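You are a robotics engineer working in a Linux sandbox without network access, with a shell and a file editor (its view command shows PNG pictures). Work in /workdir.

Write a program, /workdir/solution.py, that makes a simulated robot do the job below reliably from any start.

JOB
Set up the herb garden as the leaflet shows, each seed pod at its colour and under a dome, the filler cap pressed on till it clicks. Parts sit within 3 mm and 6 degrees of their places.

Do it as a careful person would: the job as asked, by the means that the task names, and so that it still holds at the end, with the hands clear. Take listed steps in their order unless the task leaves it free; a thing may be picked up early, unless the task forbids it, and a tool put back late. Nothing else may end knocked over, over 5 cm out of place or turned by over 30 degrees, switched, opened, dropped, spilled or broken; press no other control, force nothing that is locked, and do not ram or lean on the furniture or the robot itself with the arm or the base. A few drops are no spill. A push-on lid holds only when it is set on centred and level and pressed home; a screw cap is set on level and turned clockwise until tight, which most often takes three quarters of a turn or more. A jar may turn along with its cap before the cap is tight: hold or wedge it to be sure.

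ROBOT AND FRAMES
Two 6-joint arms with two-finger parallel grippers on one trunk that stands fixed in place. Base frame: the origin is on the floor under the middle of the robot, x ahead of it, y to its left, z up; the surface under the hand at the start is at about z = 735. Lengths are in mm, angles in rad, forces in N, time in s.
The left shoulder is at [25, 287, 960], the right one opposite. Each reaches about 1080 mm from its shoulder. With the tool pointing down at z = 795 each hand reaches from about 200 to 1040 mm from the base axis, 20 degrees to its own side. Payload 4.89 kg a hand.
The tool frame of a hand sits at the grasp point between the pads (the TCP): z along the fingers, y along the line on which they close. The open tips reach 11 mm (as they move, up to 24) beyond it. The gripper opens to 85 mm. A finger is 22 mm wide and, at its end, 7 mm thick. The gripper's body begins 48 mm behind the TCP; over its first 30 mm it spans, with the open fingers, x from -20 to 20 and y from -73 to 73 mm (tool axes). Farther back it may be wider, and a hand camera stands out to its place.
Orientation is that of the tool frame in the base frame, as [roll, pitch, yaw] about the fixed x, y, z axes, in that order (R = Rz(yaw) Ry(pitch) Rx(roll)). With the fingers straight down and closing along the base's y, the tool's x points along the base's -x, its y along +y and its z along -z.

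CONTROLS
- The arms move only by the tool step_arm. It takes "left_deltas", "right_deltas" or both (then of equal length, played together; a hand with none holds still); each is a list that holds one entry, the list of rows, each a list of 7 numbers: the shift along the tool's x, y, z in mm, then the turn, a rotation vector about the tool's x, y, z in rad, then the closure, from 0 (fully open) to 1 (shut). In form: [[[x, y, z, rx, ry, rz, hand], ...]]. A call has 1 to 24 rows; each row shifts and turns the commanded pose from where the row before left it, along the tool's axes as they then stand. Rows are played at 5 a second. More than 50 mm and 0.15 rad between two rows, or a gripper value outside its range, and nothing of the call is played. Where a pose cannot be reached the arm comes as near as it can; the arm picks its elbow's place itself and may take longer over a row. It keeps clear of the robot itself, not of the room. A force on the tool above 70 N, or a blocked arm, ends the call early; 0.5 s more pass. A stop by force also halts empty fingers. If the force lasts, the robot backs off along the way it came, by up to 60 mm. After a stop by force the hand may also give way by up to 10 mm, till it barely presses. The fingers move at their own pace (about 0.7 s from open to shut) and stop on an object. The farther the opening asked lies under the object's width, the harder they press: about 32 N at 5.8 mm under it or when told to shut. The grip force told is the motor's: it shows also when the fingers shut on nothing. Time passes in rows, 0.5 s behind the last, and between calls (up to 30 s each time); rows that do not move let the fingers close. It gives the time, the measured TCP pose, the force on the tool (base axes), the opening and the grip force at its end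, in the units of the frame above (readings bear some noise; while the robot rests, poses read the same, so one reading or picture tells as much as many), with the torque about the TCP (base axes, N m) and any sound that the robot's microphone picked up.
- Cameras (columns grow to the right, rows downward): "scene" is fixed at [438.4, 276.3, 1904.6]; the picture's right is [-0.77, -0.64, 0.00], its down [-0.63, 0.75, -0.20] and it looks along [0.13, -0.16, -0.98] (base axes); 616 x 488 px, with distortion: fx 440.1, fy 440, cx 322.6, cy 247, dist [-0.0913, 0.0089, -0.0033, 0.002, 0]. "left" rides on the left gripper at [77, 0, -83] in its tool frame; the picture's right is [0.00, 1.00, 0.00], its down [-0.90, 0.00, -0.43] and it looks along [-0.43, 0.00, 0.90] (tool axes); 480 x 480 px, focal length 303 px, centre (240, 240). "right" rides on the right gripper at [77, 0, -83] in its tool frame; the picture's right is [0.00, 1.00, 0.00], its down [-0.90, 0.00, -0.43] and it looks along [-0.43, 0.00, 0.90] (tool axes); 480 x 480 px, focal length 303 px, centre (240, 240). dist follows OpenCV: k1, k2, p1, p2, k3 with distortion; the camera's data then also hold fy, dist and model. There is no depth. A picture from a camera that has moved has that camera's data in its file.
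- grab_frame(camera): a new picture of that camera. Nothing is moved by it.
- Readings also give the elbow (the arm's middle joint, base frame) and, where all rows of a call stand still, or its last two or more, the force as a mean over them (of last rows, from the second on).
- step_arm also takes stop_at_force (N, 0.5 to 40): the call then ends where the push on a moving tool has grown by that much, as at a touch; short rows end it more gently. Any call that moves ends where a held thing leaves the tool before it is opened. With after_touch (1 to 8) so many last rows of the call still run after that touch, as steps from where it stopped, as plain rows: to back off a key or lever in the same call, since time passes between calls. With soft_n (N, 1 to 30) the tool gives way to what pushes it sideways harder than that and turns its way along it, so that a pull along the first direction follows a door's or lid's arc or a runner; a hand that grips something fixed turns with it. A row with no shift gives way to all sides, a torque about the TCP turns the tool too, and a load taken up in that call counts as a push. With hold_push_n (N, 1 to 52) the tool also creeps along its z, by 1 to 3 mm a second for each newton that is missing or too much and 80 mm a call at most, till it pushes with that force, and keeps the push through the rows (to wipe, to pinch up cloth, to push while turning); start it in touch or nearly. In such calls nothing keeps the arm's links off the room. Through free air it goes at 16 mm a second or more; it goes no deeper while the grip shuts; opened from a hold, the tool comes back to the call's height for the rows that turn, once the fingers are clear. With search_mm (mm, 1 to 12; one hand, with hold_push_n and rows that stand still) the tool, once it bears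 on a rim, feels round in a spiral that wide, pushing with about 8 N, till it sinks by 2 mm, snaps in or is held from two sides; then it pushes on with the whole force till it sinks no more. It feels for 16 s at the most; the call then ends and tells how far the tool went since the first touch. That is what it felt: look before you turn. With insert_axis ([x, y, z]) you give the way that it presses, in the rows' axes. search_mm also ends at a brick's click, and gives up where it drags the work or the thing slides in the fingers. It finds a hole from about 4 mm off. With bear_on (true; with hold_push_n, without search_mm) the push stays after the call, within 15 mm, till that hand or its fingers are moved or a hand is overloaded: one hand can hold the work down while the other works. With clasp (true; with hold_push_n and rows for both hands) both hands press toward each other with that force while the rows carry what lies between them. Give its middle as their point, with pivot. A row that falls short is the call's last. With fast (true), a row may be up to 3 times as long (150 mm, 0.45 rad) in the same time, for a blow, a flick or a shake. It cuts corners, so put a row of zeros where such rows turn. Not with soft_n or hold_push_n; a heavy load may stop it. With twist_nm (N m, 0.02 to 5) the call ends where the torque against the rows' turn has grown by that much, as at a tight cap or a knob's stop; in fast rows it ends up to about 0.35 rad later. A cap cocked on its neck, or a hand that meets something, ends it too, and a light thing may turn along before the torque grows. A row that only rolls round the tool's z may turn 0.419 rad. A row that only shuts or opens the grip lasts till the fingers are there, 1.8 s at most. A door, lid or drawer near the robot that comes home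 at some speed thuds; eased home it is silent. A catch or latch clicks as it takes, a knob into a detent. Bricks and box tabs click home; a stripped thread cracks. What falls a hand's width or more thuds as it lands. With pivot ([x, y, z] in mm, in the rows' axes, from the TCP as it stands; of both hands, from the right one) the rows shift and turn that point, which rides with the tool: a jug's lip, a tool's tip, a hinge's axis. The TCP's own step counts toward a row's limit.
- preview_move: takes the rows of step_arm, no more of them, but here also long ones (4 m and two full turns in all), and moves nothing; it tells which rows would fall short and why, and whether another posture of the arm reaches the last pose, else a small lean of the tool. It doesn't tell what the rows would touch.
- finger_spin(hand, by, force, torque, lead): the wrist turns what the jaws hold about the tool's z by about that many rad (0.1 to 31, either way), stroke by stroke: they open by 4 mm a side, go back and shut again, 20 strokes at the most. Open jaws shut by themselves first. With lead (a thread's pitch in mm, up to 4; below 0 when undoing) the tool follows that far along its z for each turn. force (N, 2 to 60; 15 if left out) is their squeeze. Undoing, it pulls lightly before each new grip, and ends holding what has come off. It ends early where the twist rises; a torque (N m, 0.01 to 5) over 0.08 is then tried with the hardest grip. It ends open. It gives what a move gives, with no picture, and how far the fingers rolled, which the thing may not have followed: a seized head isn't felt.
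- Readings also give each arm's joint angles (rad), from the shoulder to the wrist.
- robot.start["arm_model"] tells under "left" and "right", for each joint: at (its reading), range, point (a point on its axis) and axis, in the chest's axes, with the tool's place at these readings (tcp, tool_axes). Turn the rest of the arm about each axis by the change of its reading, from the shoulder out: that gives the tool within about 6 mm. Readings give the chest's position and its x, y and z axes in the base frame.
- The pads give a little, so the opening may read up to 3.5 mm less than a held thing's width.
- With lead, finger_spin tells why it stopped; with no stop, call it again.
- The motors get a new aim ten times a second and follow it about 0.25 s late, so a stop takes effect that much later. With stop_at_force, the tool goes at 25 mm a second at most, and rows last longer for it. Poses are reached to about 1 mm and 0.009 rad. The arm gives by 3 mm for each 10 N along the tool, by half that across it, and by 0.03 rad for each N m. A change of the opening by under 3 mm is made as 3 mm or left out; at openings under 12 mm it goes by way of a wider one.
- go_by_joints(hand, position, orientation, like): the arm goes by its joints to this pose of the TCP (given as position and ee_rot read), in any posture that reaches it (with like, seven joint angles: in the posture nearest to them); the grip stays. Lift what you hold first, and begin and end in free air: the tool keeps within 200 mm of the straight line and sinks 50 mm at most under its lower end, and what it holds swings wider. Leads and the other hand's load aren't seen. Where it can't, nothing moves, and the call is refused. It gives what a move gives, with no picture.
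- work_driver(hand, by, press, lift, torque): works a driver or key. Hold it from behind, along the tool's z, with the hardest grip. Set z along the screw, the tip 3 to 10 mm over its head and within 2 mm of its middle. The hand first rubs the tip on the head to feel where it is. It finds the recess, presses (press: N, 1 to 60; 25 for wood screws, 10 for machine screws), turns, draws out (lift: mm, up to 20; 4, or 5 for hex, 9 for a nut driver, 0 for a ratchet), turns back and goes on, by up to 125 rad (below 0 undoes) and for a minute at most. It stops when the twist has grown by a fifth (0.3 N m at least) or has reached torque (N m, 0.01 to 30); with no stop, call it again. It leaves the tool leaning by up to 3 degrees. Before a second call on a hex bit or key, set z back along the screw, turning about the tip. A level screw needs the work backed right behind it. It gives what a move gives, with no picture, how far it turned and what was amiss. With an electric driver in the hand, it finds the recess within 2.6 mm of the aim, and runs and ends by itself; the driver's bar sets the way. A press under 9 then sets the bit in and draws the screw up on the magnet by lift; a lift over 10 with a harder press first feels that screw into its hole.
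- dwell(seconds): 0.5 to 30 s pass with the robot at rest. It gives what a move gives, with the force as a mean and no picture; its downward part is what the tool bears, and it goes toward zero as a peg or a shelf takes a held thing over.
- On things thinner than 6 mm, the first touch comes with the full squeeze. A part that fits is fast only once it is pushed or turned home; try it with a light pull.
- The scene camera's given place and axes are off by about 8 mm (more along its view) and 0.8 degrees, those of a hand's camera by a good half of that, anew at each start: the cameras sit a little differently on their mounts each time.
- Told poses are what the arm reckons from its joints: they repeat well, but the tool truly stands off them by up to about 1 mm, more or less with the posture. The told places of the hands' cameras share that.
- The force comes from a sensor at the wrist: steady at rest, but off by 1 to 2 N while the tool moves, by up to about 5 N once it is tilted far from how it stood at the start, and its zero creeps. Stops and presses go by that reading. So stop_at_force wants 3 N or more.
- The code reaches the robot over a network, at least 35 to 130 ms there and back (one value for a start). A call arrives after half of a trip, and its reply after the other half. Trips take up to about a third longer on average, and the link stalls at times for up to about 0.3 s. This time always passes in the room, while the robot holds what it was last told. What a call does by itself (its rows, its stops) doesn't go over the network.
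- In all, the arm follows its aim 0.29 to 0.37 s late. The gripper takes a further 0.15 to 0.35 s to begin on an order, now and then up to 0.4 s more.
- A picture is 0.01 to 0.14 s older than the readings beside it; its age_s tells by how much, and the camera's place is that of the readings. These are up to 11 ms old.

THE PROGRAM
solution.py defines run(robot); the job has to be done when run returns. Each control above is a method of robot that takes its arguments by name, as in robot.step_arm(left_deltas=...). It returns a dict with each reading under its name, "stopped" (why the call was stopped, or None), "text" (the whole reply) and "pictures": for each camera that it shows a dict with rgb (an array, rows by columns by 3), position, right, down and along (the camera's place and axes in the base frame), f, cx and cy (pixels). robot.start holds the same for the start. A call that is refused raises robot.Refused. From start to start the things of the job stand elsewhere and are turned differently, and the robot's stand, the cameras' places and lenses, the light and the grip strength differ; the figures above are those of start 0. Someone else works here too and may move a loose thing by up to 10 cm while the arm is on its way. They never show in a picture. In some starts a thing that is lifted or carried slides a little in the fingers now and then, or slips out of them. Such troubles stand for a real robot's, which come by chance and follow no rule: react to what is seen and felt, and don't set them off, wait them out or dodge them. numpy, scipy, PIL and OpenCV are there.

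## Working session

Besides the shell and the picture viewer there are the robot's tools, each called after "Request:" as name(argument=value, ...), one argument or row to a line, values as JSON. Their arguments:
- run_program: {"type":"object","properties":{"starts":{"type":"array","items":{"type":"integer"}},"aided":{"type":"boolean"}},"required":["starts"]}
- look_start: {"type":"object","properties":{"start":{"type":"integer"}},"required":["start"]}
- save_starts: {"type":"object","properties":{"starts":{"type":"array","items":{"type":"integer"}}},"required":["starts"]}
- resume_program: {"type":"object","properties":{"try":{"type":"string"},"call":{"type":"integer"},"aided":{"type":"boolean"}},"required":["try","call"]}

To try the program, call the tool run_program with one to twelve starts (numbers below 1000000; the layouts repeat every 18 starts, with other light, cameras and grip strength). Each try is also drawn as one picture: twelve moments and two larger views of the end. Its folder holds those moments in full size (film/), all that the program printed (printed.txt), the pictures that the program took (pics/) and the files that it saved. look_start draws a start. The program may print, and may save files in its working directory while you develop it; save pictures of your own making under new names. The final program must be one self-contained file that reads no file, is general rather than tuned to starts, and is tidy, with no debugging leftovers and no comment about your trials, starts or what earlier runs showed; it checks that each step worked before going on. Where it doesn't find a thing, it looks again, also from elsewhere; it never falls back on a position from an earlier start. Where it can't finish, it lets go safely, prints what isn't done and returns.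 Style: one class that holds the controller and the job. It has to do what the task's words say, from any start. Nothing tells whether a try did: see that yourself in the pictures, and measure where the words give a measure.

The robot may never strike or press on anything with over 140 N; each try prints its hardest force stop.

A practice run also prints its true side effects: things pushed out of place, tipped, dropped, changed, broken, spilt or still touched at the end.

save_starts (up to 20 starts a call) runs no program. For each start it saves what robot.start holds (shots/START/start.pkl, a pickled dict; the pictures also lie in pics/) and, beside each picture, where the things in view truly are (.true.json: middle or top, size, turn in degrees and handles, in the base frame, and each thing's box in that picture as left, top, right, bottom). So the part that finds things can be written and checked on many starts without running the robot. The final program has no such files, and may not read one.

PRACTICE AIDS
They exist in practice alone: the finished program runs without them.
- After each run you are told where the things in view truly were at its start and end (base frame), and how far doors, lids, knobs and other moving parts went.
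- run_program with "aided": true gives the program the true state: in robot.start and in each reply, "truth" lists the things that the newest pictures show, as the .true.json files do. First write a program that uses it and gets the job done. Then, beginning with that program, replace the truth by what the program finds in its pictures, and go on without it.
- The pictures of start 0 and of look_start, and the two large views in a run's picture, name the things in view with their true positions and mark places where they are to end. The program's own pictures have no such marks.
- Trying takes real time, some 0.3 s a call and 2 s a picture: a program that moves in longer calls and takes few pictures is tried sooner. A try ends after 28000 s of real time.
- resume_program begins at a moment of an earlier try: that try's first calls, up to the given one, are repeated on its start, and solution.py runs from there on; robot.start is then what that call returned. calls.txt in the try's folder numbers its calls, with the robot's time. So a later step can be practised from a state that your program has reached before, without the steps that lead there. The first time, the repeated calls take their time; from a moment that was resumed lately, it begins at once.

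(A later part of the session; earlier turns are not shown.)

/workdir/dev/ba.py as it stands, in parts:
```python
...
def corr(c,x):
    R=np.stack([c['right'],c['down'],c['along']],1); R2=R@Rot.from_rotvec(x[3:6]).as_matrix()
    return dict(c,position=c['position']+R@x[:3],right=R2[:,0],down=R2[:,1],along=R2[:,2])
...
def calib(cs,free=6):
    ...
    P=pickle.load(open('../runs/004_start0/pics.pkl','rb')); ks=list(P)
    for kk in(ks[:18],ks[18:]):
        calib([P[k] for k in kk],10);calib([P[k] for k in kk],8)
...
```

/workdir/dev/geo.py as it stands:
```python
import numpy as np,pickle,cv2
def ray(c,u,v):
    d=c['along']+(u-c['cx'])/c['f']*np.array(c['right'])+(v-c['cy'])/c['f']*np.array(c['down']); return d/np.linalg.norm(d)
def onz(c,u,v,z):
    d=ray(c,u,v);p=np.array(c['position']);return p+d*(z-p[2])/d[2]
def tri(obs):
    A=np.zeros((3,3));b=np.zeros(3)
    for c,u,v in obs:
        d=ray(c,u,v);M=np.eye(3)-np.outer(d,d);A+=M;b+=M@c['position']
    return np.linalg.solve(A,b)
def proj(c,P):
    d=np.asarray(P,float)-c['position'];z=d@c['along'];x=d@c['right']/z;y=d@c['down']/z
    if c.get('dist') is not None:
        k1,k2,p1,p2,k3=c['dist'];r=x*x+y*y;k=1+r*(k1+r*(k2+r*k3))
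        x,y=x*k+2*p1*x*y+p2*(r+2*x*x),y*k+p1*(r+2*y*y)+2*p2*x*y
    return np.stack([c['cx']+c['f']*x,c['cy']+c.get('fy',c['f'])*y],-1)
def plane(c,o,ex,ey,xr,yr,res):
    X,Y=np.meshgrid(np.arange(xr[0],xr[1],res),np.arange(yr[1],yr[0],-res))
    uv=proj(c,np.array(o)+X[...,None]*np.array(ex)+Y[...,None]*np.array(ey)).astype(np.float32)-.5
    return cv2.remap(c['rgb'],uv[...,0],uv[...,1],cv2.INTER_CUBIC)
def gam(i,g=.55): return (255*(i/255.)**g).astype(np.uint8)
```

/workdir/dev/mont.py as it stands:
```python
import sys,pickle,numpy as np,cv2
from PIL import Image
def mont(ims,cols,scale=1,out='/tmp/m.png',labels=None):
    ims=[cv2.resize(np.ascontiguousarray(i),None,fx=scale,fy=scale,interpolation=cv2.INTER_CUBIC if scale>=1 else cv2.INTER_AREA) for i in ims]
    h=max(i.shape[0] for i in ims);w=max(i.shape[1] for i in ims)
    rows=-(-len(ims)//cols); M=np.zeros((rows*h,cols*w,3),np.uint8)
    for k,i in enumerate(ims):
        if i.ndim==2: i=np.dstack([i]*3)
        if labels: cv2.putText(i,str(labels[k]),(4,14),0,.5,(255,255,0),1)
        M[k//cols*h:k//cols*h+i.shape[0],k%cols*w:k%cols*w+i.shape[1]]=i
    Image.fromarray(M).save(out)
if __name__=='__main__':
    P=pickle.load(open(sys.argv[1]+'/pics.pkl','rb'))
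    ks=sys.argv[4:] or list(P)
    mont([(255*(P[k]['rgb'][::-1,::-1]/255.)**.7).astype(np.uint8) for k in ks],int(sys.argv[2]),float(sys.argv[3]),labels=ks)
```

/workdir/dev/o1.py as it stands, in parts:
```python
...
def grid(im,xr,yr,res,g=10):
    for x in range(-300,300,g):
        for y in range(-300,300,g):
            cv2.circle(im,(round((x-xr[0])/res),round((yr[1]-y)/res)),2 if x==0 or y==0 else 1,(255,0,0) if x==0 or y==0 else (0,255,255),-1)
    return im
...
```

View /tmp/m.png

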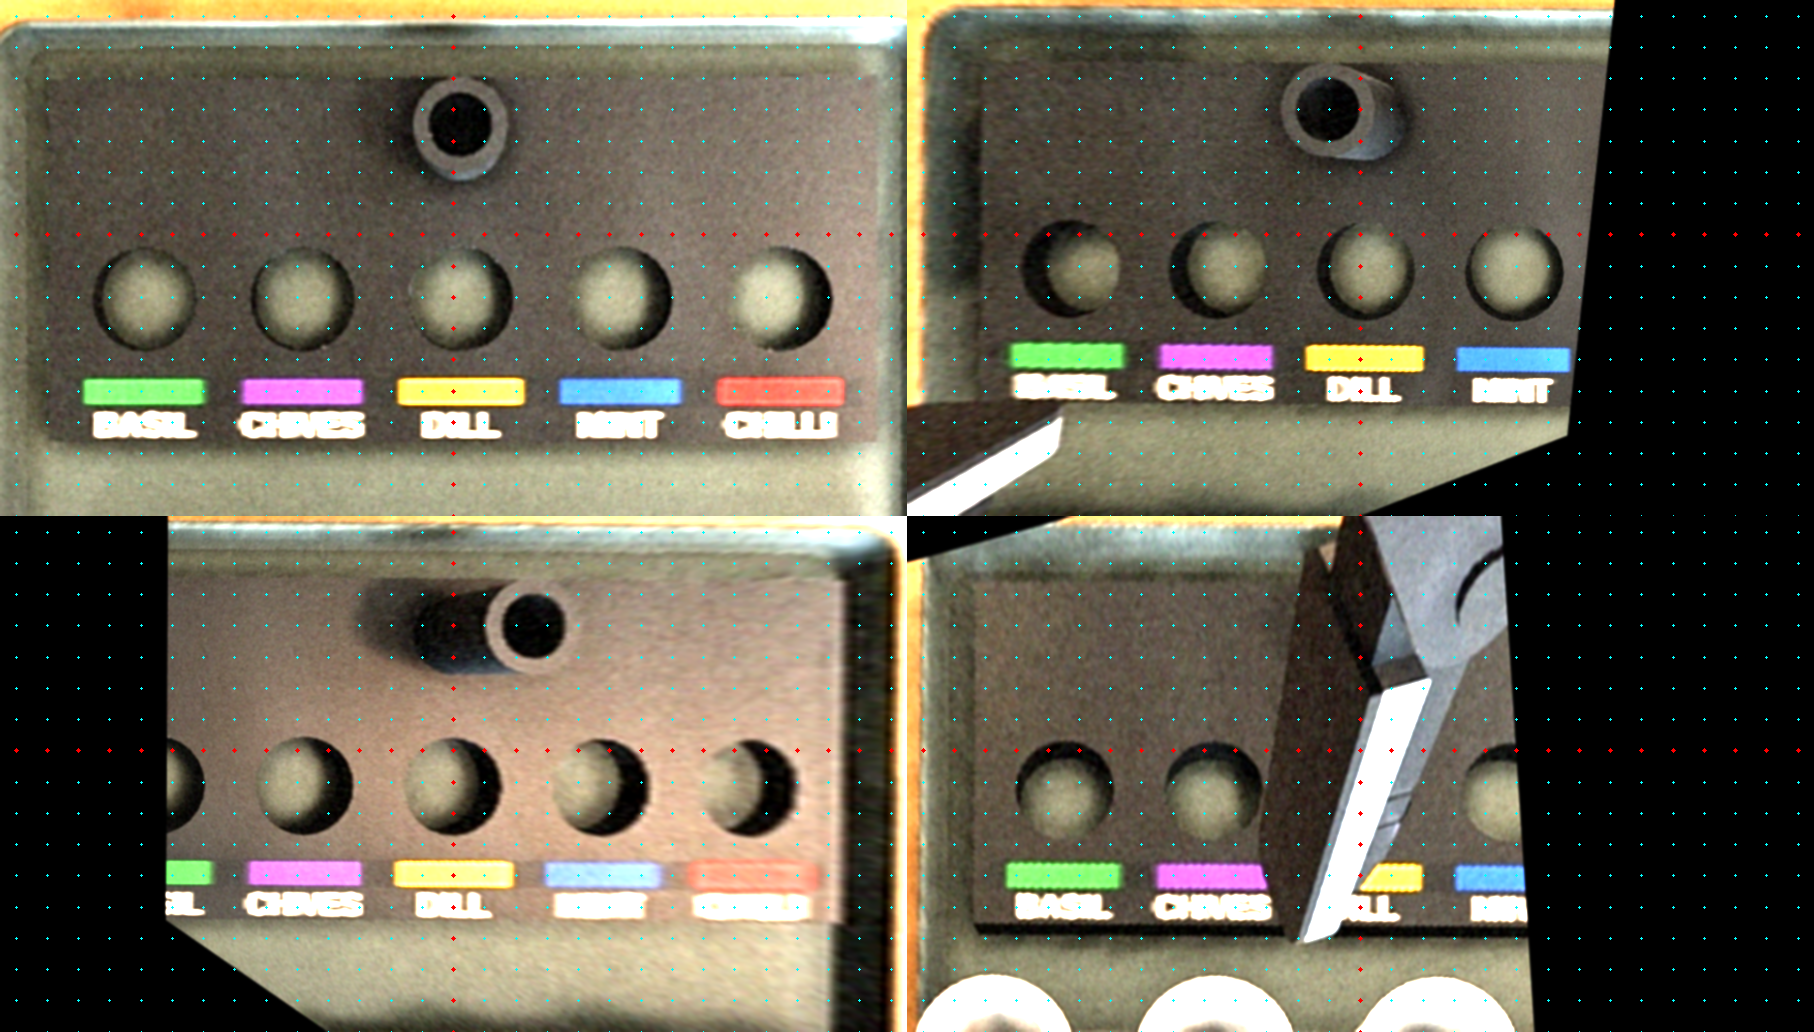

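```bash
cd /workdir/dev; cut -c1-60 ../runs/004_start0/printed.txt; sed -n 52,66p ../runs/004_start0/calls.txt | cut -c1-250; python3 - <<'E'
from geo import *
np.set_printoptions(suppress=True,precision=4)
P=pickle.load(open('../runs/004_start0/pics.pkl','rb'))
for k in ['tank0','tank1','deck0','deck1','deck2','pot0']:
    c=P[k];p,R=c['tcp'];print(k,c.get('age_s'),R.T@(c['position']-p),R.T@c['along'],R.T@c['right'],list(c))
E
```

```text
leaf2 [1004.  140.  978.] [906.6, 65.7, 993.8] [('herb garde
leaf3 [999.  35. 978.] [914.6, 62.2, 991.9] [('herb garden t
leaf8 [946. -60. 898.] [946.1, -60.6, 897.9] [('herb garden 
leaf10 [920. 150. 831.] [924.5, 95.8, 846.6] [('herb garden 
tank0 [707.  11. 940.] [707.6, 11.3, 939.4] [('herb garden t
tank1 [672.  84. 880.] [671.9, 84.0, 880.4] [('herb garden t
tank2 [709.  53. 874.] [708.1, 52.4, 874.3] [('herb garden t
tank3 [661.  19. 874.] [661.0, 19.3, 873.5] [('herb garden t
tank4 [655. -41. 920.] [655.1, -40.1, 918.9] [('herb garden 
hood0 [ 832. -277.  883.] [833.0, -276.9, 884.0] [('herb gar
hood1 [ 830. -264.  830.] [830.4, -264.0, 829.6] [('herb gar
hood2 [ 874. -277.  817.] [874.7, -277.0, 817.2] [('herb gar
hood3 [ 800. -232.  855.] [799.8, -232.8, 854.1] [('herb gar
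pod0 [ 665. -272.  858.] [665.1, -272.4, 857.9] [('herb gard
pod1 [ 709. -272.  844.] [709.4, -272.5, 843.5] [('herb gard
dome0 [ 633. -272.  834.] [633.6, -272.5, 834.3] [('herb gar
dome1 [ 534. -215.  838.] [534.2, -214.8, 837.2] [('herb gar
deck0 [835. 366. 865.] [835.2, 366.2, 865.5] [('herb garden 
deck1 [810. 374. 822.] [810.4, 374.3, 821.2] [('herb garden 
deck2 [806. 398. 840.] [806.3, 398.1, 840.1] [('herb garden 
pot0 [715. 355. 844.] [715.3, 354.4, 843.3] [('herb garden t
pot1 [634. 293. 856.] [634.6, 292.7, 855.8] [('herb garden t
pump0 [665. 437. 834.] [665.7, 437.1, 834.5] [('herb garden 
pump1 [611. 415. 854.] [610.9, 414.7, 855.0] [('herb garden 
pump2 [629. 407. 854.] [629.7, 407.3, 854.4] [('herb garden 
pump3 [654. 420. 850.] [653.8, 419.9, 850.7] [('herb garden 
pump4 [619. 433. 854.] [618.9, 433.8, 854.3] [('herb garden 
cap0 [623. 235. 821.] [622.6, 235.3, 820.9] [('herb garden t
cap1 [554. 235. 828.] [555.3, 235.1, 827.9] [('herb garden t
post0 [648. 575. 867.] [647.7, 574.4, 867.2] [('herb garden 
post1 [529. 575. 856.] [529.0, 575.4, 855.6] [('herb garden 
52 64.9 s step_arm
53 65.0 s grab_frame
54 66.9 s step_arm
55 69.7 s step_arm
56 70.6 s step_arm
57 70.7 s grab_frame
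58 73.8 s step_arm
59 74.7 s step_arm
60 74.8 s grab_frame
61 80.0 s step_arm
62 80.9 s step_arm
63 81.0 s grab_frame
64 84.3 s step_arm
65 85.2 s step_arm
66 85.3 s grab_frame
tank0 0.042 [ 77.1874   0.591  -83.5601] [-0.4303 -0.0014  0.9028] [0.0006 1.     0.0018] ['position', 'right', 'down', 'along', 'f', 'cx', 'cy', 'age_s', 'rgb', 'tcp', 'truth']
tank1 0.045 [ 77.1981   0.5695 -83.8985] [-0.4282  0.0008  0.9036] [ 0.0018  1.     -0.    ] ['position', 'right', 'down', 'along', 'f', 'cx', 'cy', 'age_s', 'rgb', 'tcp', 'truth']
deck0 0.042 [ 77.2682   0.2992 -82.9228] [-0.4304 -0.0018  0.9026] [0.001  0.9999 0.0024] ['position', 'right', 'down', 'along', 'f', 'cx', 'cy', 'age_s', 'rgb', 'tcp', 'truth']
deck1 0.021 [ 77.705   0.134 -82.955] [-0.4299  0.001   0.9028] [ 0.0013  1.     -0.0004] ['position', 'right', 'down', 'along', 'f', 'cx', 'cy', 'age_s', 'rgb', 'tcp', 'truth']
deck2 0.016 [ 77.244    0.6505 -82.7709] [-0.4309  0.0014  0.9024] [-0.0003  1.     -0.0017] ['position', 'right', 'down', 'along', 'f', 'cx', 'cy', 'age_s', 'rgb', 'tcp', 'truth']
pot0 0.015 [ 77.7606   0.253  -83.1315] [-0.4301 -0.0008  0.9027] [0.0004 1.     0.001 ] ['position', 'right', 'down', 'along', 'f', 'cx', 'cy', 'age_s', 'rgb', 'tcp', 'truth']
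```

```bash
cd /workdir/dev; sed -i 's/ks\[:18\],ks\[18:\]/ks[:17],ks[17:]/' ba.py; python3 ba.py | cut -c1-120
cat > base2.py <<'E'
import numpy as np, pickle, cv2
from scipy.spatial.transform import Rotation as Rot
UP=np.array([0,0,1.])
def unit(v): return v/np.linalg.norm(v)
def frame(p=(0,0,0),R=np.eye(3)):
    T=np.eye(4);T[:3,:3]=R;T[:3,3]=p;return T
def turn(axis,deg): return frame(R=Rot.from_euler(axis,deg,degrees=True).as_matrix())
def down(p,yaw=0,tilt=0): return frame(p)@turn('z',yaw)@turn('y',180-tilt)
def wrist(h,p,z):
    s=1 if h=='left' else -1
    W=p-242*z-np.array([60,420*s,960]); th=np.arctan2(W[1],W[0])+s*np.arcsin(134/np.hypot(*W[:2]))
    r=np.array([np.cos(th),np.sin(th),0]);n=np.cross(UP,r);a=unit(np.cross(z,n));W=W-100*a
    return a,np.hypot(W@r,W[2])
def path(h,A,B,n):
    ro=[np.arctan2(a@T[:3,1],-a@T[:3,0]) for T in(A,B) for a in[wrist(h,T[:3,3],T[:3,2])[0]]]
    out=[]
    for t in np.linspace(0,1,n+1):
        M=A*(1-t)+B*t;z=unit(M[:3,2]);a,_=wrist(h,M[:3,3],z);q=ro[0]*(1-t)+ro[1]*t
        x=-a*np.cos(q)-np.cross(z,a)*np.sin(q)
        out.append(frame(M[:3,3],np.stack([x,np.cross(z,x),z],1)))
    assert np.allclose(out[0],A,atol=1e-3)
    return out
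class B:
    def __init__(s,robot):
        s.r=robot; s.st=robot.start; s.grip={'left':0,'right':0}; s.pics={}
        s.cmd={h:s.pose(h) for h in s.grip}
    def pose(s,h): return frame(s.st[h+'_position'],Rot.from_euler('xyz',s.st[h+'_ee_rot']).as_matrix())
    def move(s,h,T,g=None,**kw):
        if g is not None: s.grip[h]=g
        n=1
        while 1:
            P=path(h,s.cmd[h],T,n); D=[np.linalg.inv(a)@b for a,b in zip(P,P[1:])]
            rows=np.array([[*d[:3,3],*Rot.from_matrix(d[:3,:3]).as_rotvec(),s.grip[h]] for d in D])
            k=max(np.linalg.norm(rows[:,:3],axis=1).max()/48,np.linalg.norm(rows[:,3:6],axis=1).max()/.145)
            if k<=1:break
            n=int(np.ceil(n*k))
        rows=rows.tolist()+[[0]*6+[s.grip[h]]]*(2 if g is None else 6)
        for i in range(0,len(rows),24):
            s.st=s.r.step_arm(**{h+'_deltas':[rows[i:i+24]]},**kw)
            if s.st['stopped']: print('stopped',s.st['stopped']);break
        s.cmd[h]=T
        if np.linalg.norm(s.pose(h)[:3,3]-T[:3,3])>3: print('short',T[:3,3],s.st['text']); s.cmd[h]=s.pose(h)
        return s.st
    def snap(s,h,name):
        o=s.r.grab_frame(camera=h); s.pics[name]=dict(o['pictures'][h],hand=h,tcp=s.pose(h) if h!='scene' else None,cmd=s.cmd.get(h),width=s.st.get(h+'_grip_width'),q=s.st.get(h+'_joint angles'),truth=o.get('truth')); return o
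    def save(s): pickle.dump(s.pics,open('pics.pkl','wb'))
    def view(s,h,tgt,dist,yaw,tilt,name,row=170,zmin=0):
        T=down((0,0,0),yaw,tilt);R=T[:3,:3]
        a=np.radians(25.5)+np.arctan((row-240)/303)
        d=R@np.array([-np.sin(a),0,np.cos(a)])
        p=np.array(tgt)-d*dist-R@np.array([77,0,-83]); p[2]=max(p[2],zmin)
        while wrist(h,p,R[:,2])[1]>795: p[:2]+=10*unit(np.array([60,420 if h=='left' else -420])-p[:2])
        s.move(h,frame(p,R)); return s.snap(h,name)
E
cd ..; cat dev/base2.py > solution.py; cat >> solution.py <<'E'
def run(robot):
    b=B(robot); tr=robot.start['truth']
    g=lambda n:np.array([t['centre'] for t in tr if n in t['name']])
    for i,x in enumerate((740,420)):
        for h,y in(('left',270),('right',-230)):
            b.move(h,down((x,y,1150)));b.snap(h,f'o{h[0]}{i}')
    C={'left':g('deck')[0]+[-85,0,0],'right':np.median(g('pod'),0)+[20,0,-15]}
    for h,s in(('left',1),('right',-1)):
        o='right' if h=='left' else 'left'
        b.move(o,down((400,-s*480,1150)))
        for i,(yaw,tilt) in enumerate([(0,15),(90*s,10),(0,-12),(0,-33),(-90*s,10)]):
            b.view(h,C[h],370,yaw,tilt,f's{h[0]}{i}',zmin=990)
        b.view(h,g('tank')[0],330,-70*s,10,f't{h[0]}0',zmin=990)
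        b.view(h,g('tank')[0],330,0,0,f't{h[0]}1',zmin=990)
    b.move('right',down((400,-480,1150)))
    b.snap('scene','scene')
    if abs(g('tank')[0][0]-660)<1:
        b.move('right',down((560,-150,1100),90))
        for i,c in enumerate((0,.4,.65,1)):
            b.move('right',b.cmd['right'],g=c)
            b.view('left',(560,-150,1130),280,-90,60,f'g{i}',row=260)
        b.move('right',down((560,-150,1100),0),g=.5); b.snap('left','g4')
    b.save()
E
```

```text
1534 0.23651284441963893 [-1.6151 -6.3541 -6.3081 -0.0052 -0.0044 -0.0028  0.0005  0.0004  0.222  -0.4707] [0.0768 0.152
1534 0.23531696180130957 [-1.5853 -6.4573 -6.2751 -0.0039 -0.0038 -0.0028  0.0006 -0.0003] [0.0671 0.1448 0.2691 0.0003 
1534 0.23638968631928386 [-1.5857 -6.4411 -6.1403 -0.0039 -0.0038 -0.0028] [0.0669 0.1414 0.1646 0.0003 0.0002 0.0002]
720 0.32045454238748516 [-2.3394 -0.4166  8.1845  0.0022 -0.0001  0.0081  0.0057  0.0024  1.1126  0.9559] [0.2145 0.2172
720 0.323895028786796 [-2.0774 -0.2569  7.9145  0.0003  0.0017  0.0079  0.0066  0.001 ] [0.1949 0.2018 0.2698 0.0008 0.0
720 0.3449058958777418 [-2.0957  0.1203  8.7739  0.0013  0.0018  0.0078] [0.2009 0.174  0.0756 0.0007 0.001  0.0003]
```

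Request:
run_program(
  starts=[0],
  aided=true,
)

```text
start 0: the program ran to its end; ended at 87 s after 55 calls; force stops 0; side effects: none; picture: runs/005_start0/film.png
truly, at the start (base frame, mm): herb garden tank middle [660.0, 19.0, 773.0], turned -10.0 degrees; water pump middle [624.0, 420.0, 761.0], turned 112.0 degrees; planting deck middle [787.0, 361.0, 751.0], turned -84.0 degrees; net pot middle [660.0, 455.0, 765.0], turned -84.0 degrees; basil seed pod middle [663.0, -324.0, 769.0], turned -92.0 degrees; sprouting dome middle [608.0, -163.0, 757.0], turned -92.0 degrees; net pot middle [666.0, 402.0, 765.0], turned -84.0 degrees; chives seed pod middle [670.0, -166.0, 769.0], turned -92.0 degrees; sprouting dome middle [570.0, -215.0, 757.0], turned -92.0 degrees; net pot middle [671.0, 350.0, 765.0], turned -84.0 degrees; dill seed pod middle [665.0, -272.0, 769.0], turned -92.0 degrees; sprouting dome middle [603.0, -269.0, 757.0], turned -92.0 degrees; net pot middle [676.0, 297.0, 765.0], turned -84.0 degrees; mint seed pod middle [661.0, -377.0, 769.0], turned -92.0 degrees; sprouting dome middle [565.0, -320.0, 757.0], turned -92.0 degrees; net pot middle [681.0, 244.0, 765.0], turned -84.0 degrees
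truly, at the end (base frame, mm): herb garden tank middle [660.0, 19.0, 773.0], turned -10.0 degrees; water pump middle [624.0, 420.0, 761.0], turned 112.0 degrees; planting deck middle [787.0, 361.0, 751.0], turned -84.0 degrees; net pot middle [660.0, 455.0, 765.0], turned -84.0 degrees; basil seed pod middle [663.0, -324.0, 769.0], turned -92.0 degrees; sprouting dome middle [608.0, -163.0, 757.0], turned -92.0 degrees; net pot middle [666.0, 402.0, 765.0], turned -84.0 degrees; chives seed pod middle [670.0, -166.0, 769.0], turned -92.0 degrees; sprouting dome middle [570.0, -215.0, 757.0], turned -92.0 degrees; net pot middle [671.0, 350.0, 765.0], turned -84.0 degrees; dill seed pod middle [665.0, -272.0, 769.0], turned -92.0 degrees; sprouting dome middle [603.0, -269.0, 757.0], turned -92.0 degrees; net pot middle [676.0, 297.0, 765.0], turned -84.0 degrees; mint seed pod middle [661.0, -377.0, 769.0], turned -92.0 degrees; sprouting dome middle [565.0, -320.0, 757.0], turned -92.0 degrees; chilli seed pod middle [668.0, -219.0, 769.0], turned -92.0 degrees
```

```bash
cd /workdir/dev; cat ../runs/005_start0/printed.txt | head -30; python3 - <<'E'
from geo import *
from base2 import *
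from mont import mont
import ba
np.set_printoptions(suppress=True,precision=2,linewidth=200)
P=pickle.load(open('../runs/005_start0/pics.pkl','rb'))
a=np.radians(25.5)
M=frame([77,0,-83],np.array([[0,1,0],[-np.cos(a),0,-np.sin(a)],[-np.sin(a),0,np.cos(a)]]).T)
def d(A,B):
    return np.r_[B[:3,3]-A[:3,3],1000*Rot.from_matrix(B[:3,:3]@A[:3,:3].T).as_rotvec()]
for k,c in P.items():
    if k=='scene':continue
    C=frame(c['position'],np.stack([c['right'],c['down'],c['along']],1))
    print(k,d(c['cmd'],C@np.linalg.inv(M)),d(c['cmd'],c['tcp']),(np.linalg.inv(c['tcp'])@C)[:3,3],c['width'])
np.set_printoptions(precision=4)
for h in 'lr': ba.calib([c for k,c in P.items() if k[1]==h])
mont([gam(c['rgb'][::-1,::-1],.7) for k,c in P.items() if k!='scene'],6,.65,labels=[k for k in P if k!='scene'])
E
```

```text
ol0 [-0.5   0.31 -0.2  -5.3   0.02 -3.35] [ 0.1   0.    0.   -3.59  0.01 -3.59] [ 77.6    0.42 -82.8 ] 85.3
or0 [-0.35  0.1   0.15 -0.89 -0.65  0.96] [-0.2  -0.3  -0.5  -0.59 -0.    0.59] [ 77.2   0.4 -83.6] 85.3
ol1 [-0.97  0.07 -0.48 -0.13 -1.55 -4.08] [-0.4  -0.2  -0.5   1.59 -2.   -5.59] [ 77.54   0.3  -83.05] 85.3
or1 [-0.46  0.91  0.55 -4.89  1.9   0.26] [-0.4   0.    0.1  -3.59  1.   -0.59] [ 76.98   0.95 -83.53] 85.3
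sl0 [-0.47 -0.25 -0.53 -1.74  4.36  1.72] [-0.06 -0.4  -0.38 -0.58  5.8   1.44] [ 77.55   0.2  -82.84] 85.3
sl1 [-0.38 -1.24 -0.54  0.23 -0.83  3.8 ] [-0.1  -0.7  -0.29  1.47 -0.58  3.69] [ 77.47   0.3  -82.95] 85.3
sl2 [-0.49  0.11 -0.01 -0.58 -1.38 -2.45] [-0.29  0.2  -0.59 -0.58 -1.44 -3.47] [ 77.32  -0.16 -83.53] 85.3
sl3 [-0.04 -0.43  0.3   0.02 -2.14 -2.01] [ 0.25 -0.59  0.    1.34 -1.96 -2.46] [ 77.42   0.3  -83.08] 85.3
sl4 [ 0.11 -0.08 -0.55  0.99  1.67 -1.83] [-0.2  -0.5  -0.49  1.53  1.57 -2.07] [ 77.47   0.31 -82.98] 85.3
tl0 [-0.17  0.11  0.01 -3.6  -3.01 -0.65] [-0.49 -0.23 -0.13 -2.72 -2.66 -1.58] [ 77.26   0.32 -83.09] 85.3
tl1 [-0.64  0.02  0.08 -1.52 -0.97 -0.72] [-0.22 -0.3  -0.09 -0.59 -2.   -1.59] [ 77.33   0.33 -83.26] 85.3
sr0 [-0.61  1.18 -0.21  0.31  1.94 -0.39] [-0.06  0.4  -0.68  1.54  1.8  -1.18] [ 77.41   0.78 -83.61] 85.3
sr1 [ 0.05  0.36  0.27 -1.45 -0.7   3.31] [-0.6   0.1  -0.49 -0.47 -0.58  1.31] [ 77.2    0.46 -83.72] 85.3
sr2 [-0.35 -0.15  0.54 -0.39  1.29  3.3 ] [-0.39 -0.6  -0.29  1.55  1.56  3.26] [ 77.16   0.64 -83.8 ] 85.3
sr3 [-0.63  0.7   0.65 -0.35  0.18  3.79] [-0.68  0.47  0.1   1.34  0.04  2.73] [ 77.24   0.4  -83.5 ] 85.3
sr4 [-1.06 -0.34 -0.16 -1.21 -0.05  2.92] [-0.4  -0.2  -0.59  0.47 -0.58  1.69] [ 76.92   0.51 -83.57] 85.3
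tr0 [-0.88  0.46  0.83 -1.87 -2.81  5.26] [ 0.01  0.43  0.17 -0.76 -3.49  5.24] [ 77.04   0.83 -83.8 ] 85.3
tr1 [-0.61  1.4   0.35 -4.7   2.21 -0.12] [-0.32  0.6  -0.09 -3.59  2.   -1.59] [ 77.27   0.78 -83.45] 85.3
g0 [-1.05  0.51 -0.15 -3.47  0.47 -0.58] [-1.    0.2   0.18 -1.8   0.79 -1.18] [ 77.58  -0.11 -82.97] 85.3
g1 [-0.95  0.41 -0.16 -3.37  0.27 -0.49] [-1.    0.1   0.18 -1.8   0.3  -0.31] [ 77.58   0.07 -82.97] 85.3
g2 [-0.96  0.41 -0.16 -3.37  0.27 -0.54] [-1.    0.1   0.18 -1.8   0.3  -0.31] [ 77.58   0.07 -82.97] 85.3
g3 [-0.96  0.41 -0.16 -3.37  0.27 -0.54] [-1.    0.1   0.18 -1.8   0.3  -0.31] [ 77.58   0.07 -82.97] 85.3
g4 [-0.96  0.41 -0.16 -3.37  0.27 -0.59] [-1.    0.1   0.18 -1.8   0.3  -0.31] [ 77.58   0.07 -82.97] 85.3
1465 0.33412957527220033 [-2.39   -0.3733  8.9647 -0.0012  0.0026  0.0062] [0.135  0.142  0.2038 0.0003 0.0003 0.0003]
1199 0.3253603481810885 [-1.3081 -5.9496 -6.6455 -0.0036 -0.0051 -0.0028] [0.1797 0.1822 0.228  0.0004 0.0004 0.0003]
```

View /tmp/m.png

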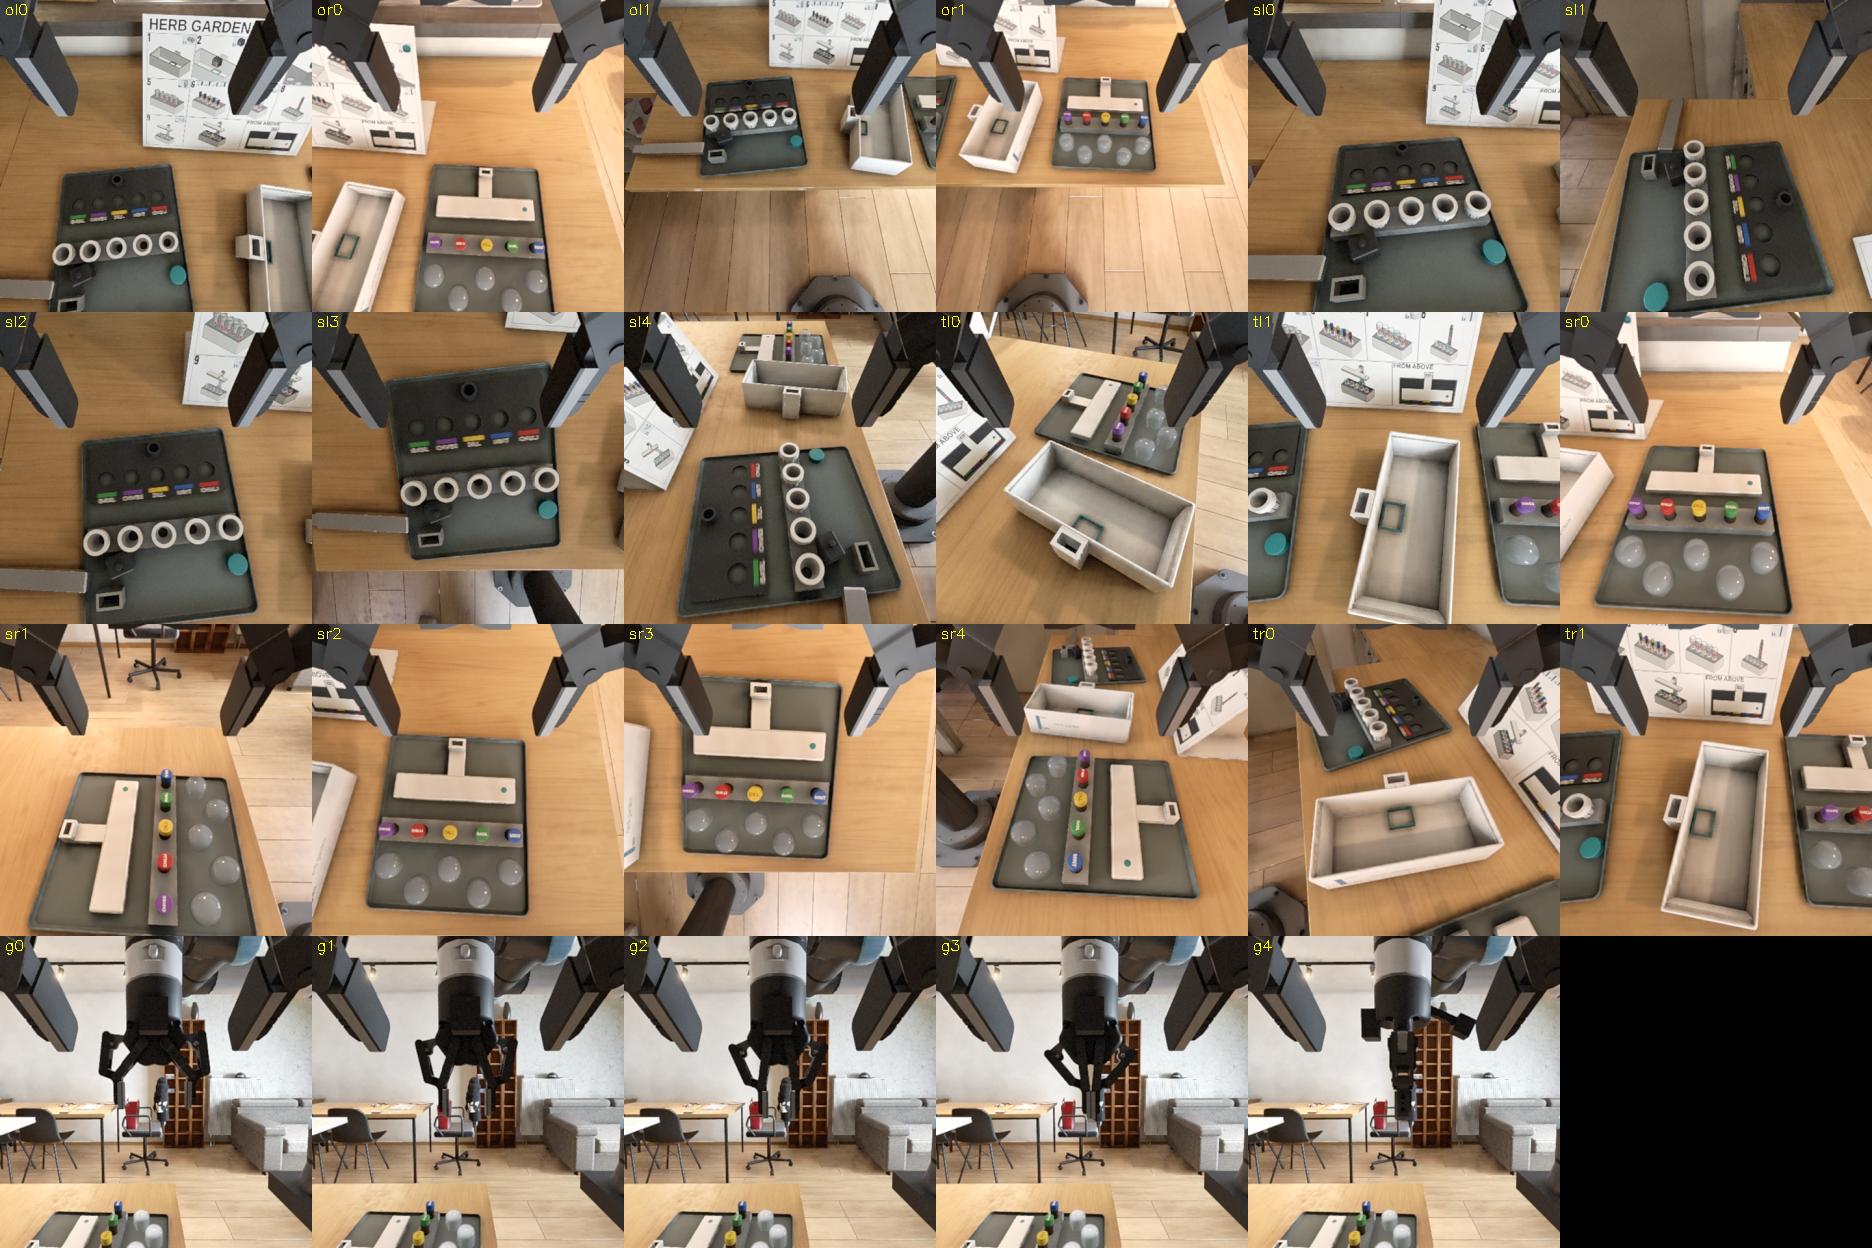

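```bash
cd /workdir/dev; python3 - <<'E'
from geo import *
from o1 import grid
from mont import mont
import ba
P=pickle.load(open('../runs/005_start0/pics.pkl','rb'))
x=np.array([-2.39,-0.3733,8.9647,-0.0012,0.0026,0.0062])
ims=[]
for k in('g0','g1','g3','g4'):
    c=ba.corr(P[k],x)
    ims.append(grid(gam(plane(c,[560,-150,1100],[1,0,0],[0,0,1],(-115,115),(-35,200),.48),.45).copy(),(-115,115),(-35,200),.48))
mont(ims,4)
E
```

```text
(no output)
```

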